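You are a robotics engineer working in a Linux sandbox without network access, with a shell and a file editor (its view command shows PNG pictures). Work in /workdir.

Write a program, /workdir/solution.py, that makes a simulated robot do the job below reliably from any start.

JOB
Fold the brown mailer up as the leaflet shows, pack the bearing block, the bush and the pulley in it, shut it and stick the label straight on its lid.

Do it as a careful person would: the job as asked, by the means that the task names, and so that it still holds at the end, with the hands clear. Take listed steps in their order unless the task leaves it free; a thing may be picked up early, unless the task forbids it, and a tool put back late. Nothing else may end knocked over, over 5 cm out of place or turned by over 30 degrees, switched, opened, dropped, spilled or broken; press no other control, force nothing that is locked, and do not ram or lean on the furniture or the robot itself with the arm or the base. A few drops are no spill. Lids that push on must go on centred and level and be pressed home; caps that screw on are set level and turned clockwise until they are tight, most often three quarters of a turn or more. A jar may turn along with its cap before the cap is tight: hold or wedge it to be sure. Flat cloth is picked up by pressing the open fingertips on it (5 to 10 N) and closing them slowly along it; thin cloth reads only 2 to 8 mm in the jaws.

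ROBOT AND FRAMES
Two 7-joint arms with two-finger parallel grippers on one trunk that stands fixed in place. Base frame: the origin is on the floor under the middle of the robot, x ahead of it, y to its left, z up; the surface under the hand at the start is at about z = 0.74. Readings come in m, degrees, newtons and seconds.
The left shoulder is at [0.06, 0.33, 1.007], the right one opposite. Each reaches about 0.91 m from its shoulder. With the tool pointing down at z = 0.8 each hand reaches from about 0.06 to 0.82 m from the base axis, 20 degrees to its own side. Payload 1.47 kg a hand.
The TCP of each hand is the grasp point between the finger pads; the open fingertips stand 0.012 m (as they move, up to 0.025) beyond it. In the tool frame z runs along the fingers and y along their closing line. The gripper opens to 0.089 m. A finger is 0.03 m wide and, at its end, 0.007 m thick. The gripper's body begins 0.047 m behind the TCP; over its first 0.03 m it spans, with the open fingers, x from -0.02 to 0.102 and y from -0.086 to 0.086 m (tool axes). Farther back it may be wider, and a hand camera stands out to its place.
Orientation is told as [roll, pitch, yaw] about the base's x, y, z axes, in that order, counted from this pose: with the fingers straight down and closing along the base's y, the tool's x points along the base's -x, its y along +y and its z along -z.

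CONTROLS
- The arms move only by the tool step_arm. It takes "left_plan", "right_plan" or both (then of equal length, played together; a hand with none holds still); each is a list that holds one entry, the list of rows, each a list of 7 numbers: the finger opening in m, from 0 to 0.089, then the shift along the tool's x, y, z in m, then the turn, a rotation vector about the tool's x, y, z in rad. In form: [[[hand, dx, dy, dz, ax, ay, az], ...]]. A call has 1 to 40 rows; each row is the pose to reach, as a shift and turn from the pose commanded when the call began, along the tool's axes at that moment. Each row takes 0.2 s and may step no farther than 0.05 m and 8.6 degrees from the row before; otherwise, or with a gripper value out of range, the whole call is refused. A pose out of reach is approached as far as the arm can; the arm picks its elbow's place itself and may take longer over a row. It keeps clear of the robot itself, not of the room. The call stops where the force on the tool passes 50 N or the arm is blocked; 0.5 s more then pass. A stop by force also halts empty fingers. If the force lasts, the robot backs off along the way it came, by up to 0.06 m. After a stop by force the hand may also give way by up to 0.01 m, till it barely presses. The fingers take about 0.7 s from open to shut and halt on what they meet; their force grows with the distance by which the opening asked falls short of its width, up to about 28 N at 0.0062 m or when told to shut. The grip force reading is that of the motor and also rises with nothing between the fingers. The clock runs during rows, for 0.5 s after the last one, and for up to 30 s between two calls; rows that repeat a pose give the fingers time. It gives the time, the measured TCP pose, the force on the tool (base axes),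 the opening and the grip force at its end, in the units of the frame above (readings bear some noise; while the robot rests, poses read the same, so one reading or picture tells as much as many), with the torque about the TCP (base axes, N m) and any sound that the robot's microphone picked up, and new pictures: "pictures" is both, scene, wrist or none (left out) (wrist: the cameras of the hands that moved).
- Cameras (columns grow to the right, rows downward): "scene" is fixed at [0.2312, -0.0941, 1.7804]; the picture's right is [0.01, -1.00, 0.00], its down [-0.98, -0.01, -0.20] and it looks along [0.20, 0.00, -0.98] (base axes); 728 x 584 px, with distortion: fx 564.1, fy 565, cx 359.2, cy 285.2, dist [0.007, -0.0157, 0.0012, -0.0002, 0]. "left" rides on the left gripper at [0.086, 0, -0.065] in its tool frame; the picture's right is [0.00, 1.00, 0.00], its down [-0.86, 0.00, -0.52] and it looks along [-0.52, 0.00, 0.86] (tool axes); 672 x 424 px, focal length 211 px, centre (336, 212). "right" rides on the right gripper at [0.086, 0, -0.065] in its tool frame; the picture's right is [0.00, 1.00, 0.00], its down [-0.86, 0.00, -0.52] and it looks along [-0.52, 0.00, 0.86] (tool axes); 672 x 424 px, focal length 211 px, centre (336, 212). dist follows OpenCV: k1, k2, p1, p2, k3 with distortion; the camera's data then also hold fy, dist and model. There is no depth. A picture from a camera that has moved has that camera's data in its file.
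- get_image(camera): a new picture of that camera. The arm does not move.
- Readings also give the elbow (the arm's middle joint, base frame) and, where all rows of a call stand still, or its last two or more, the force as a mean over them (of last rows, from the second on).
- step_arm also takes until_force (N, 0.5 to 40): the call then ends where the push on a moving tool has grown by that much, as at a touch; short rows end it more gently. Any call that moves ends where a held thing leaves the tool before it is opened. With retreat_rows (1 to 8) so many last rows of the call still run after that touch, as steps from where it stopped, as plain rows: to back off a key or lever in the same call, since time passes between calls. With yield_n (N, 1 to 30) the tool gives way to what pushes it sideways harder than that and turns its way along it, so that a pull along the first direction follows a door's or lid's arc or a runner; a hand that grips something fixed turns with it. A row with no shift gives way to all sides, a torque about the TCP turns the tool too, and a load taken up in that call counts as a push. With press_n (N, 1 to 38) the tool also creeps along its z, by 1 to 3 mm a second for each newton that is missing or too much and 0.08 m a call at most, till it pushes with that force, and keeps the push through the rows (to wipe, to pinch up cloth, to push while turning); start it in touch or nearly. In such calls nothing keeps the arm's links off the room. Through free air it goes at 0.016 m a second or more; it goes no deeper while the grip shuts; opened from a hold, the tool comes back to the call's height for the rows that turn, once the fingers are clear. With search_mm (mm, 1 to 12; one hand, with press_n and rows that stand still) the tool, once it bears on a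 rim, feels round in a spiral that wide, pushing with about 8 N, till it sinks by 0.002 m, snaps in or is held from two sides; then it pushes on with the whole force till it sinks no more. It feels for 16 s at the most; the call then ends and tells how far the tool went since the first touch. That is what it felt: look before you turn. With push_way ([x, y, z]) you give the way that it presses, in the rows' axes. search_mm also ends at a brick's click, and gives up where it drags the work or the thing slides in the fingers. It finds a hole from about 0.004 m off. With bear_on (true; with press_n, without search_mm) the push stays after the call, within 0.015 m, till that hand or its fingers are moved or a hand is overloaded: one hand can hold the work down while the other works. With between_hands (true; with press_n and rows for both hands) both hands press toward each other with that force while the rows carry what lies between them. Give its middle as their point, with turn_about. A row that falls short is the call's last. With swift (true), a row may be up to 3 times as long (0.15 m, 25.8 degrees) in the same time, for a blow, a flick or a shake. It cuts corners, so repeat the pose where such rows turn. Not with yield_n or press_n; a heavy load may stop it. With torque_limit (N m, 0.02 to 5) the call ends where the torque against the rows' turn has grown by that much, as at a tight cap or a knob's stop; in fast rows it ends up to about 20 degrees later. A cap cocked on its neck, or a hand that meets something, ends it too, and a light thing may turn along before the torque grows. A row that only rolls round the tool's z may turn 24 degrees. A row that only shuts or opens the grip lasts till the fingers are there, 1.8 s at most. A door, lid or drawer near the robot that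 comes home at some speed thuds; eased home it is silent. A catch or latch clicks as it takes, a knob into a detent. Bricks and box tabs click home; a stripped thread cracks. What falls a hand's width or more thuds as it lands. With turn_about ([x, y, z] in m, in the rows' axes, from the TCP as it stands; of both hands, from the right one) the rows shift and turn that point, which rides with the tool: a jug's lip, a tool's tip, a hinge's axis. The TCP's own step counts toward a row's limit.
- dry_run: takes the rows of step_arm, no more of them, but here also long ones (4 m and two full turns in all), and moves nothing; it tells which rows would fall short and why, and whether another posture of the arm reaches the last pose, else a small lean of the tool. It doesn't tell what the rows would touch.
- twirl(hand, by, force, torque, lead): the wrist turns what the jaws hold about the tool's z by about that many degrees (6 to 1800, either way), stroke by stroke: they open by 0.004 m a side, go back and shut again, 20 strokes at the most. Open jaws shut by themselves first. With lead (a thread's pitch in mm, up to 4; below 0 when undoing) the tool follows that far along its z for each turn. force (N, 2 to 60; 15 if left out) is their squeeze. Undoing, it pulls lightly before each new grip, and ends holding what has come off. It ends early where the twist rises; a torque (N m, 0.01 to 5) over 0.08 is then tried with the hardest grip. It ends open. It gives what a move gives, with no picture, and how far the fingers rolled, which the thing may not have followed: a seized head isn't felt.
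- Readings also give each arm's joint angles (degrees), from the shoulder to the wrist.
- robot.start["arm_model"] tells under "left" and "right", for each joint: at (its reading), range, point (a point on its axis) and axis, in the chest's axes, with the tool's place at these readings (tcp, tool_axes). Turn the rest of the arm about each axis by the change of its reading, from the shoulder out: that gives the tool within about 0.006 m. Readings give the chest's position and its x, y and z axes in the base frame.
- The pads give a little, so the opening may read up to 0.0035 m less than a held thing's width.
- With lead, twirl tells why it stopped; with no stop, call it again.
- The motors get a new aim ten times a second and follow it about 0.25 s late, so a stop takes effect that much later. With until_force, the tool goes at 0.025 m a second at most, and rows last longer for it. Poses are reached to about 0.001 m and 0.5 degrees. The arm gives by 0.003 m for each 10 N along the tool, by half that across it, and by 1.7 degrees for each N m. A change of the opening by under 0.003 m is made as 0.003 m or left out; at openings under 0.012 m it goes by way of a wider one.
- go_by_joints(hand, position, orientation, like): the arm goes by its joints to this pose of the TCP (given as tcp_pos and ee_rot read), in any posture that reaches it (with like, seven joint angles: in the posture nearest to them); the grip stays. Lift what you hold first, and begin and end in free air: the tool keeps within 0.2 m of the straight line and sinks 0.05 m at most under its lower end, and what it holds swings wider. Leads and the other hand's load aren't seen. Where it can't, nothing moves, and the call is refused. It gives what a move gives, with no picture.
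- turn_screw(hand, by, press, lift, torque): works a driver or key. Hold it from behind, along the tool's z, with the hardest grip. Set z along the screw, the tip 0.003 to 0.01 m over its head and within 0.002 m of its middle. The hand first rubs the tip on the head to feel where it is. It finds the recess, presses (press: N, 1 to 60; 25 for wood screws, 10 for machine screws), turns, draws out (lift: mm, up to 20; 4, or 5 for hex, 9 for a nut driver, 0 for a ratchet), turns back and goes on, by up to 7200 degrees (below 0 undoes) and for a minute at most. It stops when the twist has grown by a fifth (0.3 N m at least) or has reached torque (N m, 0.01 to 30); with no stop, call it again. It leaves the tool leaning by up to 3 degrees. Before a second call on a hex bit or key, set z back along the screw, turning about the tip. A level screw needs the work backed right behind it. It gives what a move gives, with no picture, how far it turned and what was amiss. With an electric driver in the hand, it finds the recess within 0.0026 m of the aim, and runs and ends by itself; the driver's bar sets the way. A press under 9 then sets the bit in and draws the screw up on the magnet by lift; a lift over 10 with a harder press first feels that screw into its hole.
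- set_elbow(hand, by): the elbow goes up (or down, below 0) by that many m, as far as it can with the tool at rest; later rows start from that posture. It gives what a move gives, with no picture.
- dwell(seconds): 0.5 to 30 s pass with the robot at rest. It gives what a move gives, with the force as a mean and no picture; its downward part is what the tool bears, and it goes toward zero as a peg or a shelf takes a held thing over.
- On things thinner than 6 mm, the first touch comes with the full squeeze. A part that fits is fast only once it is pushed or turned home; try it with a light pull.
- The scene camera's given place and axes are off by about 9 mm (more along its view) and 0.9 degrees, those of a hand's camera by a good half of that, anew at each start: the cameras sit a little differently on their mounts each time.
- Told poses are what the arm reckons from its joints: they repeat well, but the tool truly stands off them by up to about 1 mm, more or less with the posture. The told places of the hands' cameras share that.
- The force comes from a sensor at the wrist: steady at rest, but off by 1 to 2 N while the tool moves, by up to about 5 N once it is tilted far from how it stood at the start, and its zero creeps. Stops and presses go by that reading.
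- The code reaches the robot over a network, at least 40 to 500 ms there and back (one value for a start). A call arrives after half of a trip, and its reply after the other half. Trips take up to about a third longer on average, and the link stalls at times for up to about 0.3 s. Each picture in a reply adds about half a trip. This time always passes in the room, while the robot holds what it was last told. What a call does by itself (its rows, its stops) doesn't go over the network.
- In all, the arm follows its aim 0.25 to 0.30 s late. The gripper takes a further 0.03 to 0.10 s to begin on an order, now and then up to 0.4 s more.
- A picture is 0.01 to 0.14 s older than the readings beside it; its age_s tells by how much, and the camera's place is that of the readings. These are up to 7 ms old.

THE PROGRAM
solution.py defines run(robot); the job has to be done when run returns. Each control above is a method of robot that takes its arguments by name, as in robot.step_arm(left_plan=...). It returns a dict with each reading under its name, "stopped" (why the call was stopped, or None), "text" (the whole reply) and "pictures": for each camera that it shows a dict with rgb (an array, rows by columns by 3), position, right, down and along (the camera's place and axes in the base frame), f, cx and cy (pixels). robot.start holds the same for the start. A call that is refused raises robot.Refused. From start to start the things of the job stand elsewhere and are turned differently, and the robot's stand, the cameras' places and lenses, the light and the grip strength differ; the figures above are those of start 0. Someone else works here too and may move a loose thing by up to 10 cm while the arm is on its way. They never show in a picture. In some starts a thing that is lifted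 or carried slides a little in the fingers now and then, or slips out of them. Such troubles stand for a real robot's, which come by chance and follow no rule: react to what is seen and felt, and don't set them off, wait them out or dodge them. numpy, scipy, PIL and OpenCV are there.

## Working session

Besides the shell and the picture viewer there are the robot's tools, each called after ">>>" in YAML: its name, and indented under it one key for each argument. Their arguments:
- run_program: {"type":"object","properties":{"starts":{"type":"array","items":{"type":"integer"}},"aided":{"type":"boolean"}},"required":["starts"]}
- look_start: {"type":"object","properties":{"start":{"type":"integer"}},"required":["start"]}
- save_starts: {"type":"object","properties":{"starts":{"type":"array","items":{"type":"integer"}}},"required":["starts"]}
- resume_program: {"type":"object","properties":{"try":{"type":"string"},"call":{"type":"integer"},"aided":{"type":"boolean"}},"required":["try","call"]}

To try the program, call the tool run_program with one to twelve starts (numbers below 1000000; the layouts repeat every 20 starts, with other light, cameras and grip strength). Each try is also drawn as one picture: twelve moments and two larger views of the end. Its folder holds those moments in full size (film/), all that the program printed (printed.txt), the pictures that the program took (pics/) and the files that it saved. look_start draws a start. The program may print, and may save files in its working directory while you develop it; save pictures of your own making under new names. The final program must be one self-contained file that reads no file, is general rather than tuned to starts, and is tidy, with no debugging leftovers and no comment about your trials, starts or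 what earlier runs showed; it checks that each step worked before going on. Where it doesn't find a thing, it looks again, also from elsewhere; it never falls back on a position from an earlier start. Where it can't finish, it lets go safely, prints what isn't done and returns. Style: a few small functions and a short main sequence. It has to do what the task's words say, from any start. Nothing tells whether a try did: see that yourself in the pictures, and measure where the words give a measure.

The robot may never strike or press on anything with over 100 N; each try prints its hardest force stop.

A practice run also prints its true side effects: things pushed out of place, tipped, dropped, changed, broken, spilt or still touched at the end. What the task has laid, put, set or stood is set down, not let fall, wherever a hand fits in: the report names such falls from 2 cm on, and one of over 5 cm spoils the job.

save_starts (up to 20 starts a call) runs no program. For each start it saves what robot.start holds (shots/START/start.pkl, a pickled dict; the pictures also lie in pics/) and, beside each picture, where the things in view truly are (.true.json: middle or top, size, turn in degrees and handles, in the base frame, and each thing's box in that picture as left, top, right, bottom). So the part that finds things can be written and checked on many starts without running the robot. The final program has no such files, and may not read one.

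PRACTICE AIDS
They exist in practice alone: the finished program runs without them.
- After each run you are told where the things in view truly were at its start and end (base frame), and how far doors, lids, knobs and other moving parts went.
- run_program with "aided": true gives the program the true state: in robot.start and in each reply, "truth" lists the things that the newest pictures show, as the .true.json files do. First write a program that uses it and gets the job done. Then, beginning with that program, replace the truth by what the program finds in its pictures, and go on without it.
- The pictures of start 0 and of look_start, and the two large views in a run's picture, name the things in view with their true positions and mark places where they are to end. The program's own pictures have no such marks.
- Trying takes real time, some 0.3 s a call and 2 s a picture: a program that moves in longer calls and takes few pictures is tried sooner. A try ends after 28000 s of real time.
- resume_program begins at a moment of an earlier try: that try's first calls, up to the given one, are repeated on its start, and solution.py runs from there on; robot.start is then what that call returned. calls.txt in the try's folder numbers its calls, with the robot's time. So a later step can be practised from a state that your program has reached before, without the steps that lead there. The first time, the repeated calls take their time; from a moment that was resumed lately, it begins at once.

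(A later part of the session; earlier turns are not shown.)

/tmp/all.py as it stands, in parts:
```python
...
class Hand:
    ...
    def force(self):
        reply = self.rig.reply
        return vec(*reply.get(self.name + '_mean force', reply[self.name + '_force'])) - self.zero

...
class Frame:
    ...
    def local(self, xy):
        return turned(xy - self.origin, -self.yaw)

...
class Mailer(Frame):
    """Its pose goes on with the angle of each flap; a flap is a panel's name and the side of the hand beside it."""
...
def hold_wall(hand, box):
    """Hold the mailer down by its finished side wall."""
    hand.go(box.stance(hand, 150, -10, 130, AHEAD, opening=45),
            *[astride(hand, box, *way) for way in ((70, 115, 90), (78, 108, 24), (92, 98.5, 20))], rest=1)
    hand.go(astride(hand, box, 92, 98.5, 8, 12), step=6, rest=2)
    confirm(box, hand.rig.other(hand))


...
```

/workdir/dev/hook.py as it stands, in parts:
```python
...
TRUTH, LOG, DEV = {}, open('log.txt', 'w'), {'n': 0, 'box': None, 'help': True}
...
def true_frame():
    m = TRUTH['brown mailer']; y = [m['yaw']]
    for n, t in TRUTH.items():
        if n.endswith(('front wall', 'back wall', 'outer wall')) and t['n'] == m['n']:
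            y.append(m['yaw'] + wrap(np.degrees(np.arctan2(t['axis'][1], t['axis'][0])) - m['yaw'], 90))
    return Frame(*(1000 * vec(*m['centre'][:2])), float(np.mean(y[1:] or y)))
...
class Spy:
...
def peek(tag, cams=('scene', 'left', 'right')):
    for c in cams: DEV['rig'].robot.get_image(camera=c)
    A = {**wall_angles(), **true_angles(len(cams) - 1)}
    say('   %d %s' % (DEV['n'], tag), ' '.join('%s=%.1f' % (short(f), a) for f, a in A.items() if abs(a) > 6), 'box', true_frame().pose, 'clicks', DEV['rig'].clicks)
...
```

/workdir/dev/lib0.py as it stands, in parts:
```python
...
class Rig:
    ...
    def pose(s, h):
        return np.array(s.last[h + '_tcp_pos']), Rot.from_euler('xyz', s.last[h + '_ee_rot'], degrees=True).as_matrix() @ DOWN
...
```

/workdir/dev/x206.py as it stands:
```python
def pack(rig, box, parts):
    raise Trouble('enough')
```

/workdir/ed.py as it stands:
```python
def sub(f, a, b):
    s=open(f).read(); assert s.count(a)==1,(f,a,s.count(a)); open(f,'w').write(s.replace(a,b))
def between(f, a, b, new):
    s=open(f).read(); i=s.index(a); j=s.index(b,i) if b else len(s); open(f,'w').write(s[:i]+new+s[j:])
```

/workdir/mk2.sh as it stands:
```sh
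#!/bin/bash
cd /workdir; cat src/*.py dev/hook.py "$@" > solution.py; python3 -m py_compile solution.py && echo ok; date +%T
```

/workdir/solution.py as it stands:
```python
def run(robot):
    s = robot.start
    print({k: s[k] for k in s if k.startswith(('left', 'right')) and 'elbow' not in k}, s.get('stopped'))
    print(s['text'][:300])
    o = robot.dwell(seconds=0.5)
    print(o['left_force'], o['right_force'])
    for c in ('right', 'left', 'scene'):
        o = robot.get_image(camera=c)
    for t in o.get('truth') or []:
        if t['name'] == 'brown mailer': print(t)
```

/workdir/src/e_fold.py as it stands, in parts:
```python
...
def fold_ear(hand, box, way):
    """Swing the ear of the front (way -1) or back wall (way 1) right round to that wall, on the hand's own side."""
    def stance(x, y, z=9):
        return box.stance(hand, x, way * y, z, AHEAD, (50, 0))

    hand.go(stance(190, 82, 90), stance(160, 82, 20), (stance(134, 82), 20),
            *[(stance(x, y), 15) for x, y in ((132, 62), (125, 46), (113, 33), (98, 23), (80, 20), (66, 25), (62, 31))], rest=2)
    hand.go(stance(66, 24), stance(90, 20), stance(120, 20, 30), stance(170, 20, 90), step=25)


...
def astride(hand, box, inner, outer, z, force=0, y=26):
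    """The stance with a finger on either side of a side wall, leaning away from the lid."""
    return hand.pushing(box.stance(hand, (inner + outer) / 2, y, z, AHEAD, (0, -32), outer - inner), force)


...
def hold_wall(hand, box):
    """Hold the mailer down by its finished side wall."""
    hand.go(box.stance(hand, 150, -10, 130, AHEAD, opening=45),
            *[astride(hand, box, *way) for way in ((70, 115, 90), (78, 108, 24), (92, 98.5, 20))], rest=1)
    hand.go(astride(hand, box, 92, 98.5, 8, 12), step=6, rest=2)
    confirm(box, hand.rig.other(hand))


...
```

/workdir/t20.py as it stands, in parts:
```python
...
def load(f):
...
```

```bash
cd /workdir && grep -n "" runs/133_start77/calls.txt | sed -n 112,175p | awk '{printf "%s %s| ", $1" "$2,substr($4,1,1)}' | sed 's/[0-9]*://g'; echo; grep -E "^(1[2-4][0-9]) " runs/135_start77/log.txt | sed -n 9,26p | cut -c1-190; ls runs/133_start77/pics | grep png | sed -n 24,44p | tr '\n' ' '
```

```text
112 284.4 s| 113 286.1 s| 114 288.1 s| 115 290.6 s| 116 290.8 g| 117 291.3 g| 118 296.4 s| 119 297.6 s| 120 300.1 s| 121 301.7 s| 122 302.0 g| 123 309.6 s| 124 312.2 s| 125 317.2 s| 126 319.6 s| 127 320.8 s| 128 322.6 s| 129 324.2 s| 130 328.0 s| 131 328.3 g| 132 328.7 g| 133 333.7 s| 134 334.9 s| 135 337.6 s| 136 339.8 s| 137 341.2 s| 138 341.5 g| 139 346.9 s| 140 348.7 s| 141 350.5 s| 142 354.9 s| 143 356.3 g| 144 356.6 g| 145 357.0 g| 146 362.0 s| 147 363.2 s| 148 365.6 s| 149 367.2 s| 150 367.5 g| 151 375.2 s| 152 378.4 s| 153 384.2 s| 154 386.7 s| 155 387.9 s| 156 389.3 s| 157 390.7 s| 158 394.6 s| 159 394.9 g| 160 395.3 g| 161 398.3 s| 162 398.6 g| 163 400.9 s| 164 402.3 s| 165 404.2 s| 166 406.2 s| 167 408.1 s| 168 410.1 s| 169 411.7 s| 170 414.9 s| 171 417.2 s| 172 418.4 s| 173 421.0 s| 174 422.7 s| 175 423.0 g|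 
130 t=317 hold<fold_ears r tip [35.1 -5.3] 5.0 err [0.1 0.7 0.2] F [-0.4 -0.2] 0.7 op 19.5 q3 25 q7 43 
131 t=320 bear<hold r tip [40.5 -5.6] 1.1 err [-1.2 -8.1 17.1] F [5.4 0.6] 27.8 op 21.6 q3 25 q7 43 
132 t=321 bear<hold r tip [40.7 -5.6] 0.8 err [-5.4 -9.  19.9] F [2.  0.7] 31.5 op 22.1 q3 25 q7 42 
133 t=321 LOOK confirm<hold [0.75]  at [437.  66.  94.] tilt 0 err [-0.5 -0.6  0.1] fw=86/84 bw=83/86 beR=0/-11
134 t=329 fold_ear<fold_ears l tip [62.6 31.6] 15.1 err [0.6 0.6 0.8] F [ 0.1 -0.9] 0.3 op 0.0 q3 -42 q7 -66 
135 t=332 fold_ear<fold_ears l tip [171.   20.7] 95.8 err [1.  0.7 0.5] F [-0.1  0.4] 0.4 op 0.0 q3 -55 q7 -52 
136 t=337 fold_ear<fold_ears l tip [ 62.5 -30. ] 15.0 err [0.5 1.  0.7] F [0.1 0.6] 0.1 op 0.0 q3 -42 q7 -61 
137 t=339 fold_ear<fold_ears l tip [171.3 -19.2] 95.4 err [1.3 0.8 0.1] F [0. 0.] -0.4 op 0.0 q3 -55 q7 -54 
138 t=341 back_off<stand_back l tip [177.6 -18.4] 99.9 err [ 0.8  0.8 -0.1] F [-0.2  0. ] -0.1 op 0.0 q3 -55 q7 -53 
140 t=344 back_off<stand_back r tip [54.9 -4.8] 99.2 err [ 0.4  0.4 -0.8] F [-0.5 -0.2] -0.2 op 18.9 q3 32 q7 37 
141 t=348 stand_back<inspect l tip [198.2 -33.8] 169.9 err [ 0.1  0.3 -0.1] F [ 0.1 -0. ] 0.1 op 88.8 q3 -20 q7 103 
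141 t=348 stand_back<inspect r tip [201.1  -5.5] 169.3 err [ 0.1  0.3 -0.7] F [-0.7  0.2] 0.3 op 88.8 q3 21 q7 115 
143 t=348 LOOK inspect<fold_ears [0.81, 0.79]  at [437.  66.  94.] tilt 0 err [-0.9 -0.3 -0. ] fw=77/79 bw=78/78 feL=86/85 beR=0/-11 beL=86/88
144 t=354 hold<fold_ears l tip [35.8 -5.9] 16.0 err [ 0.8  0.1 -0.3] F [ 0.  -0.4] -0.6 op 19.5 q3 -14 q7 15 
145 t=355 hold<fold_ears l tip [34.7 -6.9] 5.8 err [-0.3 -0.9  1. ] F [-0.2 -0.1] 2.8 op 19.5 q3 -14 q7 14 
146 t=357 bear<hold l tip [40.  -6.2] 1.8 err [ 0.1 -7.3 13.3] F [ 5.9 -0.9] 25.2 op 21.6 q3 -13 q7 12 
147 t=359 bear<hold l tip [40.4 -6.2] 1.7 err [-3.7 -8.3 16.9] F [1.7 0.5] 30.9 op 22.4 q3 -12 q7 10 
148 t=359 LOOK confirm<hold [0.76]  at [437.  65.  94.] tilt 0 err [0.1 0.2 0.1] fw=77/77 bw=76/78 feL=86/85 beL=86/88
115_left.png 116_right.png 121_right.png 130_left.png 131_right.png 136_left.png 144_left.png 145_right.png 151_left.png 161_left.png 162_right.png 169_right.png 176_left.png 177_right.png 183_right.png 193_left.png 194_right.png 196_left.png 210_left.png 243_left.png 244_right.png 
```

>>> resume_program:
  try: "133_start77"
  call: 138
  aided: true

```text
start 77: the program ran to its end; ended at 344 s after 4 calls; force stops 0; side effects: ship box is still touched; picture: runs/137_start77/film.png
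truly, at the start (base frame, m): brown mailer middle [0.473, 0.022, 0.741], turned -85.0 degrees; bearing block middle [0.496, 0.302, 0.748], turned 92.0 degrees; brown mailer inside top [0.477, 0.022, 0.743], turned -85.0 degrees; bush middle [0.608, 0.188, 0.748], turned 167.0 degrees; pulley middle [0.346, 0.29, 0.748], turned -176.0 degrees; label middle [0.515, -0.321, 0.815], turned -123.0 degrees; brown mailer right outer wall middle [0.483, -0.107, 0.741], turned to -0.0 degrees (shut 90.0, open 0.0); brown mailer right front ear middle [0.398, -0.103, 0.741], turned to -0.0 degrees (shut 90.0, open 0.0); brown mailer right wall top middle [0.486, -0.142, 0.741], turned to 0.0 degrees (shut 90.0, open 0.0); brown mailer right inner wall middle [0.489, -0.176, 0.741], turned to 0.0 degrees (shut 90.0, open 0.0); brown mailer right back ear middle [0.566, -0.09, 0.741], turned to 0.0 degrees (shut 90.0, open 0.0); brown mailer front wall middle [0.388, 0.015, 0.741], turned to 0.0 degrees (shut 90.0, open 0.0); brown mailer back wall middle [0.558, 0.029, 0.741], turned to -0.0 degrees (shut 90.0, open 0.0); brown mailer left inner wall middle [0.457, 0.221, 0.741], turned to 0.0 degrees (shut 90.0, open 0.0); brown mailer left wall top middle [0.46, 0.186, 0.741], turned to 0.0 degrees (shut 90.0, open 0.0); brown mailer right lid wing middle [0.651, -0.074, 0.741], turned to 0.0 degrees (shut 90.0, open 0.0)
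truly, at the end (base frame, m): brown mailer middle [0.456, 0.067, 0.741], turned 95.0 degrees; bearing block middle [0.497, 0.419, 0.748], turned 179.0 degrees; brown mailer inside top [0.452, 0.066, 0.743], turned 95.0 degrees; bush middle [0.607, 0.409, 0.748], turned 166.0 degrees; pulley middle [0.35, 0.41, 0.748], turned -175.0 degrees; label middle [0.515, -0.321, 0.815], turned -123.0 degrees; brown mailer front wall middle [0.516, 0.072, 0.772], turned to 78.2 degrees (shut 90.0, open 0.0); brown mailer right front ear middle [0.485, 0.167, 0.776], turned to 84.5 degrees (shut 90.0, open 0.0); brown mailer right back ear middle [0.411, 0.159, 0.776], turned to 88.6 degrees (shut 90.0, open 0.0); brown mailer back wall middle [0.396, 0.062, 0.773], turned to 78.5 degrees (shut 90.0, open 0.0); brown mailer right outer wall middle [0.445, 0.196, 0.742], turned to 0.1 degrees (shut 90.0, open 0.0); brown mailer lid middle [0.38, 0.06, 0.855], turned to 1.2 degrees (shut 90.0, open 0.0); brown mailer left lid wing middle [0.39, -0.049, 0.855], turned to 1.1 degrees (shut 90.0, open 0.0); brown mailer right lid wing middle [0.371, 0.17, 0.855], turned to 0.4 degrees (shut 90.0, open 0.0); brown mailer right inner wall middle [0.439, 0.265, 0.742], turned to 0.2 degrees (shut 90.0, open 0.0); brown mailer left front ear middle [0.526, -0.047, 0.771], turned to -1.0 degrees (shut 90.0, open 0.0)
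truly, parts that move: brown mailer right outer wall turns from 90 (shut) to 0 (open) degrees: -0 at the start, -0 to 2.8 on the way, 0.1 at the end; brown mailer right front ear turns from 90 (shut) to 0 (open) degrees: -0 at the start, -1 to 162.5 on the way, 84.5 at the end; brown mailer right wall top turns from 90 (shut) to 0 (open) degrees: 0 at the start, -0.6 to 0.1 on the way, -0.3 at the end; brown mailer right inner wall turns from 90 (shut) to 0 (open) degrees: 0 at the start, 0 to 0.6 on the way, 0.2 at the end; brown mailer right back ear turns from 90 (shut) to 0 (open) degrees: 0 at the start, -24.9 to 167.8 on the way, 88.6 at the end; brown mailer front wall turns from 90 (shut) to 0 (open) degrees: 0 at the start, 0 to 141.8 on the way, 78.2 at the end; brown mailer back wall turns from 90 (shut) to 0 (open) degrees: -0 at the start, -0 to 146.6 on the way, 78.5 at the end; brown mailer left inner wall turns from 90 (shut) to 0 (open) degrees: 0 at the start, 0 to 0.6 on the way, 0.5 at the end
{'left_tcp_pos': [0.4586, 0.1051, 0.7656], 'left_ee_rot': [9.3, 1.0, -175.5], 'left_force': [0.0, -0.5, 28.8], 'left_torque': [-0.19, 0.21, 0.06], 'left_opening': 0.0216, 'left_gripper_force': 5.3, 'left_joint angles': [36.4, 16.8, -7.7, 135.6, 24.3, 23.5, 11.6], 'right_tcp_pos': [0.4766, -0.1333, 0.9224], 'right_ee_rot': [-0.1, 0.0, 90.0], 'right_force': [0.4, -0.3, -0.1], 'right_torque': [0.05, 0.05, -0.01], 'right_opening': 0.0888, 'right_gripper_force': 0.0, 'right_joint angles': [4.5, 1.3, 20.9, 123.3, -0.6, 55.4, 115.7]} None
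taken
[0.3, -0.6, 28.8] [0.5, -0.6, -0.3]
{'name': 'brown mailer', 'centre': [0.456, 0.067, 0.741], 'size': [0.196, 0.108, 0.003], 'yaw': 95.0, 'tilt': 0, 'foot_top_z': [0.74, 0.743]}
```

```bash
cd /workdir && cat > dev/x207.py <<'E'
def run(robot):
    rig = Rig(Spy(robot)); box = Mailer(456, 67, 95); DEV['box'] = box
    o = rig.robot.get_image(camera='right'); t = true_frame(); box.pose[:3] = t.pose
    rig.left.stance = rig.left.stance  # stays as commanded
    hand, way = rig.right, 1
    def stance(x, y, z=9):
        return box.stance(hand, x, way * y, z, AHEAD, (50, 0))
    rows = hand.rows([stance(190, 82, 90), stance(160, 82, 20), (stance(134, 82), 20),
            *[(stance(x, y), 15) for x, y in ((132, 62), (125, 46), (113, 33), (98, 23), (80, 20), (66, 25), (62, 31))]])
    print(len(rows))
    for k in [10, 13, 15, 16, 17, 18, 19, 20, 21, 22, 23]:
        try: hand.go(rows[k - 1])
        except Trouble as e: print(e); break
        print(k, box.local(rows[k-1][:2]), rows[k-1][2] - TABLE, rig.left.force(), rig.right.force(), rig.reply['left_joint angles'], rig.reply['right_joint angles'])
    rig.robot.get_image(camera='scene')
E
./mk2.sh dev/x207.py
```

```text
ok
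21:44:30
```

>>> resume_program:
  try: "133_start77"
  call: 138
  aided: true

```text
start 77: the program ran to its end; ended at 352 s after 8 calls; force stops 1, the hardest at 50 N; side effects: ship box is still touched; picture: runs/138_start77/film.png
truly, at the start (base frame, m): brown mailer middle [0.473, 0.022, 0.741], turned -85.0 degrees; bearing block middle [0.496, 0.302, 0.748], turned 92.0 degrees; brown mailer inside top [0.477, 0.022, 0.743], turned -85.0 degrees; bush middle [0.608, 0.188, 0.748], turned 167.0 degrees; pulley middle [0.346, 0.29, 0.748], turned -176.0 degrees; label middle [0.515, -0.321, 0.815], turned -123.0 degrees; brown mailer right outer wall middle [0.483, -0.107, 0.741], turned to -0.0 degrees (shut 90.0, open 0.0); brown mailer right front ear middle [0.398, -0.103, 0.741], turned to -0.0 degrees (shut 90.0, open 0.0); brown mailer right wall top middle [0.486, -0.142, 0.741], turned to 0.0 degrees (shut 90.0, open 0.0); brown mailer right inner wall middle [0.489, -0.176, 0.741], turned to 0.0 degrees (shut 90.0, open 0.0); brown mailer right back ear middle [0.566, -0.09, 0.741], turned to 0.0 degrees (shut 90.0, open 0.0); brown mailer front wall middle [0.388, 0.015, 0.741], turned to 0.0 degrees (shut 90.0, open 0.0); brown mailer back wall middle [0.558, 0.029, 0.741], turned to -0.0 degrees (shut 90.0, open 0.0); brown mailer left inner wall middle [0.457, 0.221, 0.741], turned to 0.0 degrees (shut 90.0, open 0.0); brown mailer left wall top middle [0.46, 0.186, 0.741], turned to 0.0 degrees (shut 90.0, open 0.0); brown mailer right lid wing middle [0.651, -0.074, 0.741], turned to 0.0 degrees (shut 90.0, open 0.0)
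truly, at the end (base frame, m): brown mailer middle [0.456, 0.072, 0.741], turned 94.0 degrees; bearing block middle [0.497, 0.419, 0.748], turned 179.0 degrees; brown mailer inside top [0.452, 0.072, 0.743], turned 94.0 degrees; bush middle [0.607, 0.409, 0.748], turned 166.0 degrees; pulley middle [0.35, 0.41, 0.748], turned -175.0 degrees; label middle [0.515, -0.321, 0.815], turned -123.0 degrees; brown mailer left back ear middle [0.401, -0.05, 0.77], turned to -9.4 degrees (shut 90.0, open 0.0); brown mailer front wall middle [0.517, 0.076, 0.772], turned to 78.2 degrees (shut 90.0, open 0.0); brown mailer right front ear middle [0.487, 0.171, 0.776], turned to 84.5 degrees (shut 90.0, open 0.0); brown mailer back wall middle [0.396, 0.068, 0.773], turned to 78.6 degrees (shut 90.0, open 0.0); brown mailer right back ear middle [0.414, 0.165, 0.776], turned to 88.5 degrees (shut 90.0, open 0.0); brown mailer left wall top middle [0.467, -0.092, 0.742], turned to -0.5 degrees (shut 90.0, open 0.0); brown mailer left inner wall middle [0.47, -0.127, 0.742], turned to 0.4 degrees (shut 90.0, open 0.0); brown mailer left outer wall middle [0.465, -0.058, 0.742], turned to 0.1 degrees (shut 90.0, open 0.0); brown mailer right outer wall middle [0.448, 0.202, 0.742], turned to 0.1 degrees (shut 90.0, open 0.0); brown mailer left lid wing middle [0.388, -0.043, 0.855], turned to 1.1 degrees (shut 90.0, open 0.0)
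truly, parts that move: brown mailer right outer wall turns from 90 (shut) to 0 (open) degrees: -0 at the start, -0 to 0.2 on the way, 0.1 at the end; brown mailer right front ear turns from 90 (shut) to 0 (open) degrees: -0 at the start, -0 to 84.5 on the way, 84.5 at the end; brown mailer right wall top turns from 90 (shut) to 0 (open) degrees: 0 at the start, 0 to 0 on the way, 0 at the end; brown mailer right inner wall turns from 90 (shut) to 0 (open) degrees: 0 at the start, 0 to 0.2 on the way, 0.2 at the end; brown mailer right back ear turns from 90 (shut) to 0 (open) degrees: 0 at the start, 0 to 88.6 on the way, 88.5 at the end; brown mailer front wall turns from 90 (shut) to 0 (open) degrees: 0 at the start, 0 to 78.2 on the way, 78.2 at the end; brown mailer back wall turns from 90 (shut) to 0 (open) degrees: -0 at the start, -0 to 78.6 on the way, 78.6 at the end; brown mailer left inner wall turns from 90 (shut) to 0 (open) degrees: 0 at the start, 0 to 0.5 on the way, 0.4 at the end
30
10 [-193.3   57.2] 116.70481964941143 [ 0.2 -0.5 28.7] [ 0.2 -0.4 -0.3] [36.4, 16.8, -7.7, 135.6, 24.3, 23.5, 11.6] [4.6, -6.3, 7.8, 144.7, 51.4, 49.2, -2.4]
13 [-190.8   75.8] 100.69793823872749 [ 0.2 -0.6 28.6] [ 0.7 -0.4 -0.1] [36.4, 16.8, -7.7, 135.6, 24.3, 23.5, 11.6] [3.5, -3.2, 3.7, 148.0, 63.0, 54.4, -37.9]
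15 [-175.   82.] 60.3623111018328 [ 0.  -0.8 28.7] [ 0.1 -0.3 -0.4] [36.4, 16.8, -7.7, 135.6, 24.3, 23.5, 11.6] [4.3, 5.3, 4.4, 148.0, 72.2, 53.0, -55.6]
16 [-160.   82.] 25.362311101832802 [ 0.1 -0.6 29. ] [-0.3 -0.5  0. ] [36.4, 16.8, -7.7, 135.6, 24.3, 23.5, 11.6] [5.7, 12.5, 6.1, 146.2, 78.3, 49.7, -61.6]
17 [-147.   82.] 19.862311101832802 [ 0.3 -0.6 28.6] [ 0.2 -1.4 -1.2] [36.5, 16.8, -7.7, 135.6, 24.3, 23.5, 11.6] [6.9, 13.9, 7.4, 145.6, 80.8, 48.2, -62.2]
the arm was stopped: stopped in row 1 (left hand): the force on the tool passed its limit at 50 N (the readings are from after the stop); the commanded pose is now the measured one
```

```bash
cd /workdir && for d in runs/1[0-3]*_start*; do [ -f $d/log.txt ] && { r=$(grep -E "LOOK (inspect<stand|confirm<hold)" $d/log.txt | grep -oE "[fb]e[RL]=0/-?[0-9]+" | sort | uniq | tr '\n' ' '); [ -n "$r" ] && echo "$d $r"; }; done | cut -c1-150 | tail -40; python3 -c "
import pickle
s=pickle.load(open('shots/0/start.pkl','rb'))
print([j['range'] for j in s['arm_model']['right']['joints']] if 'joints' in s['arm_model']['right'] else s['arm_model']['right'])
" | cut -c1-600; grep -E "^(9[1-9]|1[01][0-9]|12[0-8]) " runs/135_start77/log.txt | grep -E "LOOK|sweep" | cut -c1-170
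```

```text
runs/115_start23 beL=0/-99 beR=0/-11 beR=0/-27 beR=0/-28 
runs/115_start25 beL=0/-8 beR=0/-8 
runs/115_start26 beL=0/-5 beR=0/-5 
runs/115_start27 beL=0/-7 beR=0/-7 
runs/115_start30 beL=0/-9 beR=0/-9 
runs/122_start21 beL=0/-10 beL=0/-11 beR=0/-10 beR=0/-11 
runs/122_start22 beR=0/-8 
runs/122_start29 beL=0/-8 beR=0/-8 
runs/122_start31 beL=0/-9 beR=0/-9 
runs/123_start24 beL=0/-9 beR=0/-9 
runs/123_start28 beL=0/-11 beL=0/-12 beR=0/-11 beR=0/-12 
runs/123_start32 beL=0/-11 beR=0/-11 
runs/123_start34 beL=0/-11 beR=0/-11 
runs/123_start35 beR=0/-10 
runs/123_start38 beR=0/-11 
runs/123_start39 beL=0/-6 beR=0/-6 
runs/131_start57 beL=0/-7 beR=0/-7 
runs/135_start51 beL=0/-10 beR=0/-10 
runs/135_start58 beL=0/-8 beR=0/-8 
runs/135_start77 beL=0/-11 beR=0/-11 
{'at': [-61.25, 34.73, 87.62, 104.2, -35.71, 76.97, -145.0], 'range': [[-175.0, 175.0], [-116.0, 118.0], [-175.0, 175.0], [-3.0, 181.0], [-175.0, 175.0], [-95.0, 178.0], [-175.0, 175.0]], 'point': [[0.06, -0.33, 0.0], [0.06, -0.33, 0.0], [0.1403, -0.4763, 0.2408], [0.1871, -0.4527, 0.2396], [0.498, -0.2901, 0.224], [0.498, -0.2901, 0.224], [0.5603, -0.2464, 0.1271]], 'axis': [[0.0, 0.0, 1.0], [0.8768, 0.4809, 0.0], [0.274, -0.4995, 0.8219], [-0.3585, 0.7399, 0.5692], [0.798, 0.5593, -0.2245], [-0.5739, 0.819, 0.0005], [0.0006, 0.001, -1.0]], 'slides': [False, False, False, False, False, False,
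91 t=195 LOOK inspect<stand_walls [0.51, 0.59] BAD at [464.   65.   90.6] tilt 25 err [-0.2 -6.9 -0.1] fw=31/82 bw=28/1
97 t=206 LOOK confirm<hold [0.36]  at [456.   64.   90.6] tilt 5 err [ 0.4 -0.5 -0.6] fw=22/51 bw=19/20
102 t=212 LOOK inspect<stand [0.47, 0.47] BAD at [445.   65.   90.6] tilt 25 err [-1.  -5.5 -0.2] fw=22/82 bw=32/1
106 t=219 LOOK confirm<hold [0.63]  at [441.   65.   93.4] tilt 0 err [ 0.1 -1.4 -0.3] fw=32/31 bw=25/25
108 t=230 sweep<stand r tip [55.  19.8] 34.3 err [0.  0.9 6.6] F [4.3 5.2] 15.1 op 0.0 q3 20 q7 119 
110 t=255 sweep<stand r tip [220.4  90.1] 170.4 err [0.4 0.1 0.4] F [-0.1  0.4] 0.4 op 0.0 q3 19 q7 109 
115 t=260 LOOK inspect<stand [0.7, 0.74]  at [440.   66.   93.4] tilt 0 err [-0.9 -0.7 -0. ] fw=32/32 bw=83/85 beR=0/-11 beL=0/-11
120 t=268 LOOK confirm<hold [0.7]  at [440.   66.   93.4] tilt 0 err [-0.9 -0.7 -0.1] fw=32/32 bw=83/87 beR=0/-11
121 t=278 sweep<stand l tip [-60.2 -23.1] 35.6 err [-0.2 -4.2  7.9] F [ 2.  -3.7] 9.7 op 0.0 q3 9 q7 118 
123 t=305 sweep<stand l tip [219.1 -90.4] 170.3 err [-0.9 -0.4  0.3] F [-0. -0.] 0.3 op 0.0 q3 -5 q7 98 
128 t=310 LOOK inspect<stand [0.68, 0.71]  at [437.  66.  94.] tilt 0 err [-0.8 -0.3 -0. ] fw=85/86 bw=84/86 beR=0/-11
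```

```bash
cd /workdir && python3 - <<'E'
from ed import *
f='src/e_fold.py'
sub(f,'''    hand.go(stance(190, 82, 90), stance(160, 82, 20), (stance(134, 82), 20),
''','''    hand.go(stance(190, 82, 90), stance(164, 90, 20), (stance(134, 90), 20),
''')
sub(f,'''((70, 115, 90), (78, 108, 24), (92, 98.5, 20))], rest=1)
    hand.go(astride(hand, box, 92, 98.5, 8, 12), step=6, rest=2)
''','''((70, 115, 90), (78, 108, 24), (80, 108, 15), (92, 98.5, 15))], rest=1)
    hand.go(astride(hand, box, 92, 98.5, 10, 15), step=6, rest=2)
''')
E
cat > dev/x207.py <<'E'
def run(robot):
    rig = Rig(Spy(robot)); box = Mailer(456, 67, 95); DEV['box'] = box
    o = rig.robot.get_image(camera='right'); t = true_frame(); box.pose[:3] = t.pose
    for way in (1, -1): fold_ear(rig.right, box, way); print(rig.left.force())
    peek('after', ('right', 'scene'))
E
./mk2.sh dev/x207.py
```

```text
ok
21:46:26
```

>>> resume_program:
  try: "133_start77"
  call: 138
  aided: true

```text
start 77: the program ran to its end; ended at 361 s after 7 calls; force stops 0; side effects: ship box is still touched; picture: runs/139_start77/film.png
truly, at the start (base frame, m): brown mailer middle [0.473, 0.022, 0.741], turned -85.0 degrees; bearing block middle [0.496, 0.302, 0.748], turned 92.0 degrees; brown mailer inside top [0.477, 0.022, 0.743], turned -85.0 degrees; bush middle [0.608, 0.188, 0.748], turned 167.0 degrees; pulley middle [0.346, 0.29, 0.748], turned -176.0 degrees; label middle [0.515, -0.321, 0.815], turned -123.0 degrees; brown mailer right outer wall middle [0.483, -0.107, 0.741], turned to -0.0 degrees (shut 90.0, open 0.0); brown mailer right front ear middle [0.398, -0.103, 0.741], turned to -0.0 degrees (shut 90.0, open 0.0); brown mailer right wall top middle [0.486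, -0.142, 0.741], turned to 0.0 degrees (shut 90.0, open 0.0); brown mailer right inner wall middle [0.489, -0.176, 0.741], turned to 0.0 degrees (shut 90.0, open 0.0); brown mailer right back ear middle [0.566, -0.09, 0.741], turned to 0.0 degrees (shut 90.0, open 0.0); brown mailer front wall middle [0.388, 0.015, 0.741], turned to 0.0 degrees (shut 90.0, open 0.0); brown mailer back wall middle [0.558, 0.029, 0.741], turned to -0.0 degrees (shut 90.0, open 0.0); brown mailer left inner wall middle [0.457, 0.221, 0.741], turned to 0.0 degrees (shut 90.0, open 0.0); brown mailer left wall top middle [0.46, 0.186, 0.741], turned to 0.0 degrees (shut 90.0, open 0.0); brown mailer right lid wing middle [0.651, -0.074, 0.741], turned to 0.0 degrees (shut 90.0, open 0.0)
truly, at the end (base frame, m): brown mailer middle [0.456, 0.067, 0.741], turned 95.0 degrees; bearing block middle [0.497, 0.419, 0.748], turned 179.0 degrees; brown mailer inside top [0.452, 0.066, 0.743], turned 95.0 degrees; bush middle [0.607, 0.409, 0.748], turned 166.0 degrees; pulley middle [0.35, 0.41, 0.748], turned -175.0 degrees; label middle [0.515, -0.321, 0.815], turned -123.0 degrees; brown mailer front wall middle [0.516, 0.072, 0.772], turned to 78.0 degrees (shut 90.0, open 0.0); brown mailer right front ear middle [0.485, 0.167, 0.776], turned to 84.5 degrees (shut 90.0, open 0.0); brown mailer right back ear middle [0.412, 0.159, 0.776], turned to 88.6 degrees (shut 90.0, open 0.0); brown mailer back wall middle [0.396, 0.062, 0.773], turned to 78.6 degrees (shut 90.0, open 0.0); brown mailer right outer wall middle [0.445, 0.196, 0.742], turned to 0.1 degrees (shut 90.0, open 0.0); brown mailer left inner wall middle [0.472, -0.132, 0.742], turned to 0.4 degrees (shut 90.0, open 0.0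); brown mailer left wall top middle [0.469, -0.098, 0.742], turned to -0.5 degrees (shut 90.0, open 0.0); brown mailer left front ear middle [0.501, -0.026, 0.776], turned to 87.5 degrees (shut 90.0, open 0.0); brown mailer left lid wing middle [0.389, -0.049, 0.855], turned to 1.1 degrees (shut 90.0, open 0.0); brown mailer left outer wall middle [0.467, -0.063, 0.742], turned to 0.1 degrees (shut 90.0, open 0.0)
truly, parts that move: brown mailer right outer wall turns from 90 (shut) to 0 (open) degrees: -0 at the start, -0 to 0.1 on the way, 0.1 at the end; brown mailer right front ear turns from 90 (shut) to 0 (open) degrees: -0 at the start, -0 to 84.5 on the way, 84.5 at the end; brown mailer right wall top turns from 90 (shut) to 0 (open) degrees: 0 at the start, 0 to 0 on the way, 0 at the end; brown mailer right inner wall turns from 90 (shut) to 0 (open) degrees: 0 at the start, 0 to 0.2 on the way, 0.2 at the end; brown mailer right back ear turns from 90 (shut) to 0 (open) degrees: 0 at the start, 0 to 88.6 on the way, 88.6 at the end; brown mailer front wall turns from 90 (shut) to 0 (open) degrees: 0 at the start, 0 to 78.2 on the way, 78 at the end; brown mailer back wall turns from 90 (shut) to 0 (open) degrees: -0 at the start, -0 to 79.1 on the way, 78.6 at the end; brown mailer left inner wall turns from 90 (shut) to 0 (open) degrees: 0 at the start, 0 to 0.4 on the way, 0.4 at the end
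[ 0.  -0.7 28.6]
[ 0.4 -0.6 28.1]
   7 after fw=78.0 bw=78.6 feR=87.5 feL=84.5 beL=88.6 box [456.   67.   94.6] clicks 0
```

```bash
cd /workdir && cat > dev/x208.py <<'E'
def run(robot):
    rig = Rig(Spy(robot)); box = Mailer(472, 40, 91); DEV['box'] = box
    o = rig.robot.get_image(camera='right'); t = true_frame(); box.pose[:3] = t.pose
    globals()['confirm'] = lambda *a, **k: None
    hold_wall(rig.left, box)
    peek('after', ('right',))
    print(open('log.txt').read())
E
./mk2.sh dev/x208.py
```

```text
ok
21:47:24
```

>>> resume_program:
  try: "133_start58"
  call: 193
  aided: true

```text
start 58: the program ran to its end; ended at 427 s after 4 calls; force stops 0; side effects: ship box right side is still touched; ship box right inner is still touched; picture: runs/140_start58/film.png
truly, at the start (base frame, m): brown mailer middle [0.49, -0.035, 0.741], turned -7.0 degrees; bearing block middle [0.387, 0.312, 0.748], turned -57.0 degrees; brown mailer inside top [0.49, -0.031, 0.743], turned -7.0 degrees; bush middle [0.37, 0.204, 0.748], turned 98.0 degrees; pulley middle [0.563, 0.298, 0.748], turned 87.0 degrees; label middle [0.507, -0.349, 0.815], turned -120.0 degrees; brown mailer front wall middle [0.479, -0.12, 0.741], turned to 0.0 degrees (shut 90.0, open 0.0); brown mailer left front ear middle [0.362, -0.104, 0.741], turned to -0.0 degrees (shut 90.0, open 0.0); brown mailer left outer wall middle [0.361, -0.02, 0.741], turned to -0.0 degrees (shut 90.0, open 0.0); brown mailer right front ear middle [0.597, -0.133, 0.741], turned to -0.0 degrees (shut 90.0, open 0.0); brown mailer left wall top middle [0.326, -0.015, 0.741], turned to -0.0 degrees (shut 90.0, open 0.0); brown mailer back wall middle [0.5, 0.05, 0.741],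 turned to -0.0 degrees (shut 90.0, open 0.0); brown mailer right outer wall middle [0.619, -0.051, 0.741], turned to -0.0 degrees (shut 90.0, open 0.0); brown mailer left inner wall middle [0.292, -0.011, 0.741], turned to -0.0 degrees (shut 90.0, open 0.0); brown mailer left back ear middle [0.382, 0.063, 0.741], turned to 0.0 degrees (shut 90.0, open 0.0); brown mailer right wall top middle [0.653, -0.056, 0.741], turned to 0.0 degrees (shut 90.0, open 0.0)
truly, at the end (base frame, m): brown mailer middle [0.471, 0.04, 0.742], turned 91.0 degrees; bearing block middle [0.464, 0.389, 0.748], turned 0.0 degrees; brown mailer inside top [0.467, 0.04, 0.744], turned 91.0 degrees; bush middle [0.36, 0.44, 0.748], turned 98.0 degrees; pulley middle [0.572, 0.41, 0.748], turned 87.0 degrees; label middle [0.507, -0.349, 0.815], turned -120.0 degrees; brown mailer right inner wall middle [0.469, 0.132, 0.774], turned to 92.7 degrees (shut 90.0, open 0.0); brown mailer right outer wall middle [0.469, 0.139, 0.773], turned to 90.0 degrees (shut 90.0, open 0.0); brown mailer right back ear middle [0.438, 0.135, 0.772], turned to 89.5 degrees (shut 90.0, open 0.0); brown mailer right wall top middle [0.469, 0.135, 0.805], turned to 87.7 degrees (shut 90.0, open 0.0); brown mailer right front ear middle [0.5, 0.136, 0.772], turned to 89.5 degrees (shut 90.0, open 0.0); brown mailer right lid wing middle [0.41, 0.15, 0.857], turned to 0.3 degrees (shut 90.0, open 0.0); brown mailer back wall middle [0.416, 0.039, 0.774], turned to 87.9 degrees (shut 90.0, open 0.0); brown mailer front wall middle [0.527, 0.042, 0.774], turned to 87.9 degrees (shut 90.0, open 0.0); brown mailer lid middle [0.412, 0.04, 0.858], turned to -0.8 degrees (shut 90.0, open 0.0); brown mailer left lid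 wing middle [0.415, -0.071, 0.859], turned to -1.1 degrees (shut 90.0, open 0.0)
truly, parts that move: brown mailer front wall turns from 90 (shut) to 0 (open) degrees: 0 at the start, 0 to 141.1 on the way, 87.9 at the end; brown mailer left front ear turns from 90 (shut) to 0 (open) degrees: -0 at the start, -9.7 to 161.6 on the way, 81.8 at the end; brown mailer left outer wall turns from 90 (shut) to 0 (open) degrees: -0 at the start, -0 to 2.4 on the way, 0.3 at the end; brown mailer right front ear turns from 90 (shut) to 0 (open) degrees: -0 at the start, -1 to 161.3 on the way, 89.5 at the end; brown mailer left wall top turns from 90 (shut) to 0 (open) degrees: -0 at the start, -0.6 to 0.3 on the way, -0.5 at the end; brown mailer back wall turns from 90 (shut) to 0 (open) degrees: -0 at the start, -0 to 143.8 on the way, 87.9 at the end; brown mailer right outer wall turns from 90 (shut) to 0 (open) degrees: -0 at the start, -0 to 90.4 on the way, 90 at the end; brown mailer left inner wall turns from 90 (shut) to 0 (open) degrees: -0 at the start, -0 to 0.7 on the way, 0.4 at the end
   4 after fw=87.9 bw=87.9 feL=89.5 beL=89.5 owL=90.0 rL=87.7 iwL=92.7 box [471.   40.   91.7] clicks 0
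2 t=425 hold_wall<run l tip [93.4 23.7] 24.1 err [-1.8 -2.3  1.1] F [0.7 0.4] 4.2 op 9.6 q3 -7 q7 13 
3 t=427 hold_wall<run l tip [93.6 23.6] 21.4 err [-3.8 -6.5 12.2] F [1.4 2.1] 26.2 op 9.6 q3 -7 q7 13 
   4 after fw=87.9 bw=87.9 feL=89.5 beL=89.5 owL=90.0 rL=87.7 iwL=92.7 box [471.   40.   91.7] clicks 0
```

```bash
cd /workdir && cat mk3.sh; ./mk3.sh 135_start77 202 dev/x206.py
```

```text
#!/bin/bash
# usage: mk3.sh NNN_startS CALL [extra files]
cd /workdir; r=runs/$1; n=$2; shift; shift
python3 - $r $n > /tmp/res.py <<'P'
import base64,sys,pickle,os
r,n=sys.argv[1],int(sys.argv[2])
f='%s/s%03d.pkl'%(r,n)
if os.path.exists(f): b=open(f,'rb').read()
else:
    S=pickle.load(open(r+'/states.pkl','rb')); b=pickle.dumps(dict(S[max(k for k in S if k<=n)],n=n))
print('import base64; AIDED = True; RESUME = pickle.loads(base64.b64decode(%r))' % base64.b64encode(b))
P
./mk2.sh /tmp/res.py "$@"
ok
21:54:23
```

>>> resume_program:
  try: "135_start77"
  call: 202
  aided: true

```text
start 77: the program ran to its end; ended at 552 s after 34 calls; force stops 0; side effects: none; picture: runs/141_start77/film.png
truly, at the start (base frame, m): brown mailer middle [0.473, 0.022, 0.741], turned -85.0 degrees; bearing block middle [0.496, 0.302, 0.748], turned 92.0 degrees; brown mailer inside top [0.477, 0.022, 0.743], turned -85.0 degrees; bush middle [0.608, 0.188, 0.748], turned 167.0 degrees; pulley middle [0.346, 0.29, 0.748], turned -176.0 degrees; label middle [0.515, -0.321, 0.815], turned -123.0 degrees; brown mailer right outer wall middle [0.483, -0.107, 0.741], turned to -0.0 degrees (shut 90.0, open 0.0); brown mailer right front ear middle [0.398, -0.103, 0.741], turned to -0.0 degrees (shut 90.0, open 0.0); brown mailer right wall top middle [0.486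, -0.142, 0.741], turned to 0.0 degrees (shut 90.0, open 0.0); brown mailer right inner wall middle [0.489, -0.176, 0.741], turned to 0.0 degrees (shut 90.0, open 0.0); brown mailer right back ear middle [0.566, -0.09, 0.741], turned to 0.0 degrees (shut 90.0, open 0.0); brown mailer front wall middle [0.388, 0.015, 0.741], turned to 0.0 degrees (shut 90.0, open 0.0); brown mailer back wall middle [0.558, 0.029, 0.741], turned to -0.0 degrees (shut 90.0, open 0.0); brown mailer left inner wall middle [0.457, 0.221, 0.741], turned to 0.0 degrees (shut 90.0, open 0.0); brown mailer left wall top middle [0.46, 0.186, 0.741], turned to 0.0 degrees (shut 90.0, open 0.0); brown mailer right lid wing middle [0.651, -0.074, 0.741], turned to 0.0 degrees (shut 90.0, open 0.0)
truly, at the end (base frame, m): brown mailer middle [0.436, 0.068, 0.741], turned 93.0 degrees; bearing block middle [0.497, 0.419, 0.748], turned 180.0 degrees; brown mailer inside top [0.432, 0.068, 0.743], turned 93.0 degrees; bush middle [0.608, 0.41, 0.748], turned 167.0 degrees; pulley middle [0.351, 0.411, 0.748], turned -176.0 degrees; label middle [0.515, -0.321, 0.815], turned -123.0 degrees; brown mailer left lid wing middle [0.385, -0.045, 0.857], turned to -1.2 degrees (shut 90.0, open 0.0); brown mailer right lid wing middle [0.373, 0.175, 0.857], turned to 0.1 degrees (shut 90.0, open 0.0); brown mailer left wall top middle [0.441, -0.027, 0.805], turned to 89.9 degrees (shut 90.0, open 0.0); brown mailer right wall top middle [0.43, 0.163, 0.805], turned to 88.8 degrees (shut 90.0, open 0.0); brown mailer left outer wall middle [0.441, -0.03, 0.773], turned to 89.6 degrees (shut 90.0, open 0.0); brown mailer right outer wall middle [0.43, 0.166, 0.773], turned to 89.6 degrees (shut 90.0, open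 0.0); brown mailer right front ear middle [0.461, 0.165, 0.772], turned to 89.5 degrees (shut 90.0, open 0.0); brown mailer left inner wall middle [0.441, -0.023, 0.774], turned to 89.4 degrees (shut 90.0, open 0.0); brown mailer left front ear middle [0.471, -0.025, 0.772], turned to 89.5 degrees (shut 90.0, open 0.0); brown mailer right inner wall middle [0.43, 0.159, 0.774], turned to 90.6 degrees (shut 90.0, open 0.0)
truly, parts that move: brown mailer right outer wall turns from 90 (shut) to 0 (open) degrees: -0 at the start, -0.2 to 90.4 on the way, 89.6 at the end; brown mailer right front ear turns from 90 (shut) to 0 (open) degrees: -0 at the start, -1.1 to 161.8 on the way, 89.5 at the end; brown mailer right wall top turns from 90 (shut) to 0 (open) degrees: 0 at the start, -2 to 90.6 on the way, 88.8 at the end; brown mailer right inner wall turns from 90 (shut) to 0 (open) degrees: 0 at the start, -1 to 130.3 on the way, 90.6 at the end; brown mailer right back ear turns from 90 (shut) to 0 (open) degrees: 0 at the start, -24 to 167 on the way, 89.5 at the end; brown mailer front wall turns from 90 (shut) to 0 (open) degrees: 0 at the start, 0 to 141.5 on the way, 88.1 at the end; brown mailer back wall turns from 90 (shut) to 0 (open) degrees: -0 at the start, -0 to 146.3 on the way, 88.2 at the end; brown mailer left inner wall turns from 90 (shut) to 0 (open) degrees: 0 at the start, 0 to 130.8 on the way, 89.4 at the end
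Gave up: enough. Not done: pack the parts, shut the lid, stick the label on.
steps sidwall@202 end@236
label [-393.   -55.6] yaw -36 [0.815, 0.816]
```

```bash
cd /workdir && grep -E "hold_wall|lever|seat_side" runs/141_start77/log.txt | cut -c1-150; echo; grep -hE " hold_wall" runs/135_start*/log.txt runs/12[23]_start*/log.txt | cut -c1-120 | awk 'NR%2==0' | head -24
```

```text
203 t=480 hold_wall<close_side l tip [95.2 25.5] 22.9 err [-0.  -0.5 -0.1] F [-0.5  0. ] 0.3 op 9.6 q3 2 q7 15 
204 t=482 hold_wall<close_side l tip [95.2 25.1] 19.7 err [-2.1 -4.5  9.6] F [0.  1.8] 22.8 op 9.6 q3 2 q7 15 
205 t=482 LOOK confirm<hold_wall [0.9]  at [435.   68.   92.9] tilt 0 err [ 0.1 -0.8 -0. ] fw=88/88 bw=88/88 feR=62/-99 beR=82/-99
207 t=488 lever<lift_flap r tip [225.6  -0.1] 11.6 err [ 0.2 -0.1 -1.1] F [-0.1 -0.2] -0.6 op 23.7 q3 9 q7 2 
208 t=490 lever<lift_flap r tip [218.9  -1.2] 3.0 err [ 0.5 -1.2  0.3] F [1.3 1.1] 2.7 op 23.7 q3 9 q7 3 
209 t=492 bear<lever r tip [216.7   0.2] 2.8 err [ 1.8  0.1 -0.8] F [3.5 1.1] 1.9 op 24.0 q3 9 q7 4 
210 t=493 bear<lever r tip [216.    0.4] 3.1 err [ 3.4 -0.2 -0.8] F [6.  1.4] 2.5 op 24.3 q3 9 q7 4 
211 t=494 bear<lever r tip [215.3   0.8] 2.9 err [ 3.8 -0.4 -1.2] F [6.7 1.3] 2.6 op 24.8 q3 9 q7 4 
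212 t=496 bear<lever r tip [215.   1.] 2.9 err [ 4.2 -0.7 -1.5] F [6.8 1.2] 2.6 op 24.8 q3 9 q7 5 
213 t=498 lever<lift_flap r tip [187.9   1.4] 54.7 err [ 2.5 -1.6  0.9] F [5.7 0.9] 4.5 op 24.3 q3 10 q7 11 
214 t=499 lever<lift_flap r tip [209.9  -0.4] 63.7 err [-0.  -0.4 -1. ] F [0.4 0.4] 0.4 op 23.7 q3 9 q7 7 
223 t=528 squeeze<seat_side r tip [94.2 25.6] 25.9 err [ 0.2 -0.4 -1. ] F [-0.4  0. ] -0.0 op 20.8 q3 10 q7 26 
224 t=529 squeeze<seat_side r tip [94.9 25.4] 24.0 err [-0.1 -0.6  0.1] F [0.6 0.4] 4.1 op 9.6 q3 10 q7 26 
225 t=533 squeeze<seat_side r tip [94.9 23.3] 16.9 err [-4.6 -8.5 12.8] F [-0.3  1.5] 27.9 op 9.6 q3 10 q7 25 heard: click, click
226 t=535 squeeze<seat_side r tip [94.9 22.4] 15.4 err [-5.  -9.8 13.4] F [-1.1  1.1] 28.8 op 14.1 q3 10 q7 26 

218 t=484 hold_wall<close_side l tip [94.3 25.1] 18.3 err [-2.7 -4.2  9.5] F [0.1 2.5] 21.2 op 9.7 q3 6 q7 18 
196 t=430 hold_wall<close_side l tip [95.  23.7] 19.2 err [-2.2 -5.3 10. ] F [ 0.8 -0. ] 21.5 op 9.6 q3 -23 q7 9 
204 t=483 hold_wall<close_side l tip [93.9 24.3] 19.6 err [-3.  -4.5  9.9] F [-1.1  2. ] 23.5 op 9.6 q3 2 q7 15 
196 t=434 hold_wall<close_side l tip [95.  25.3] 18.7 err [-1.8 -4.3 10.1] F [-1.   0.1] 21.4 op 9.6 q3 -29 q7 2 
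204 t=432 hold_wall<close_side l tip [94.3 24.5] 19.0 err [-2.5 -4.5  9.3] F [0.7 2.6] 23.6 op 9.5 q3 -25 q7 5 
203 t=426 hold_wall<close_side l tip [93.9 23.6] 19.6 err [-2.3 -5.4  9.7] F [ 0.1 -0.4] 24.4 op 9.6 q3 -23 q7 1 
189 t=428 hold_wall<close_side l tip [94.4 24.5] 18.8 err [-2.9 -4.7  9.9] F [-1.7 -0.3] 22.5 op 9.7 q3 -32 q7 5 
182 t=391 hold_wall<close_side l tip [93.8 24.3] 20.5 err [-2.  -4.9 10.8] F [-2.3 -0.4] 25.3 op 9.6 q3 -20 q7 -2 
211 t=492 hold_wall<close_side l tip [94.9 24.2] 19.2 err [-1.  -5.   9.5] F [-0.4  2.2] 22.5 op 9.6 q3 -20 q7 -1 
188 t=442 hold_wall<close_side l tip [94.  23.7] 18.5 err [-3.1 -5.6  9.8] F [0.2 1.2] 19.8 op 9.6 q3 1 q7 16 
210 t=467 hold_wall<close_side l tip [93.1 23.8] 20.1 err [-3.9 -5.4 11. ] F [-2.   0.3] 24.7 op 9.7 q3 -12 q7 10 
224 t=511 hold_wall<close_side l tip [95.1 23.9] 18.8 err [-1.8 -5.2  9.4] F [ 1.5 -0.6] 21.8 op 9.6 q3 -22 q7 7 
194 t=456 hold_wall<close_side l tip [94.8 24.1] 18.6 err [-1.8 -4.9  8.8] F [0.6 0.7] 21.6 op 9.6 q3 -18 q7 5 
190 t=418 hold_wall<close_side l tip [94.7 23.9] 19.1 err [-2.6 -5.1  9.9] F [0.8 2.3] 23.4 op 9.7 q3 0 q7 18 
182 t=421 hold_wall<close_side l tip [93.7 25.6] 19.9 err [-3.3 -4.4 12.2] F [-2.  -1.6] 20.0 op 9.7 q3 1 q7 15 
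```

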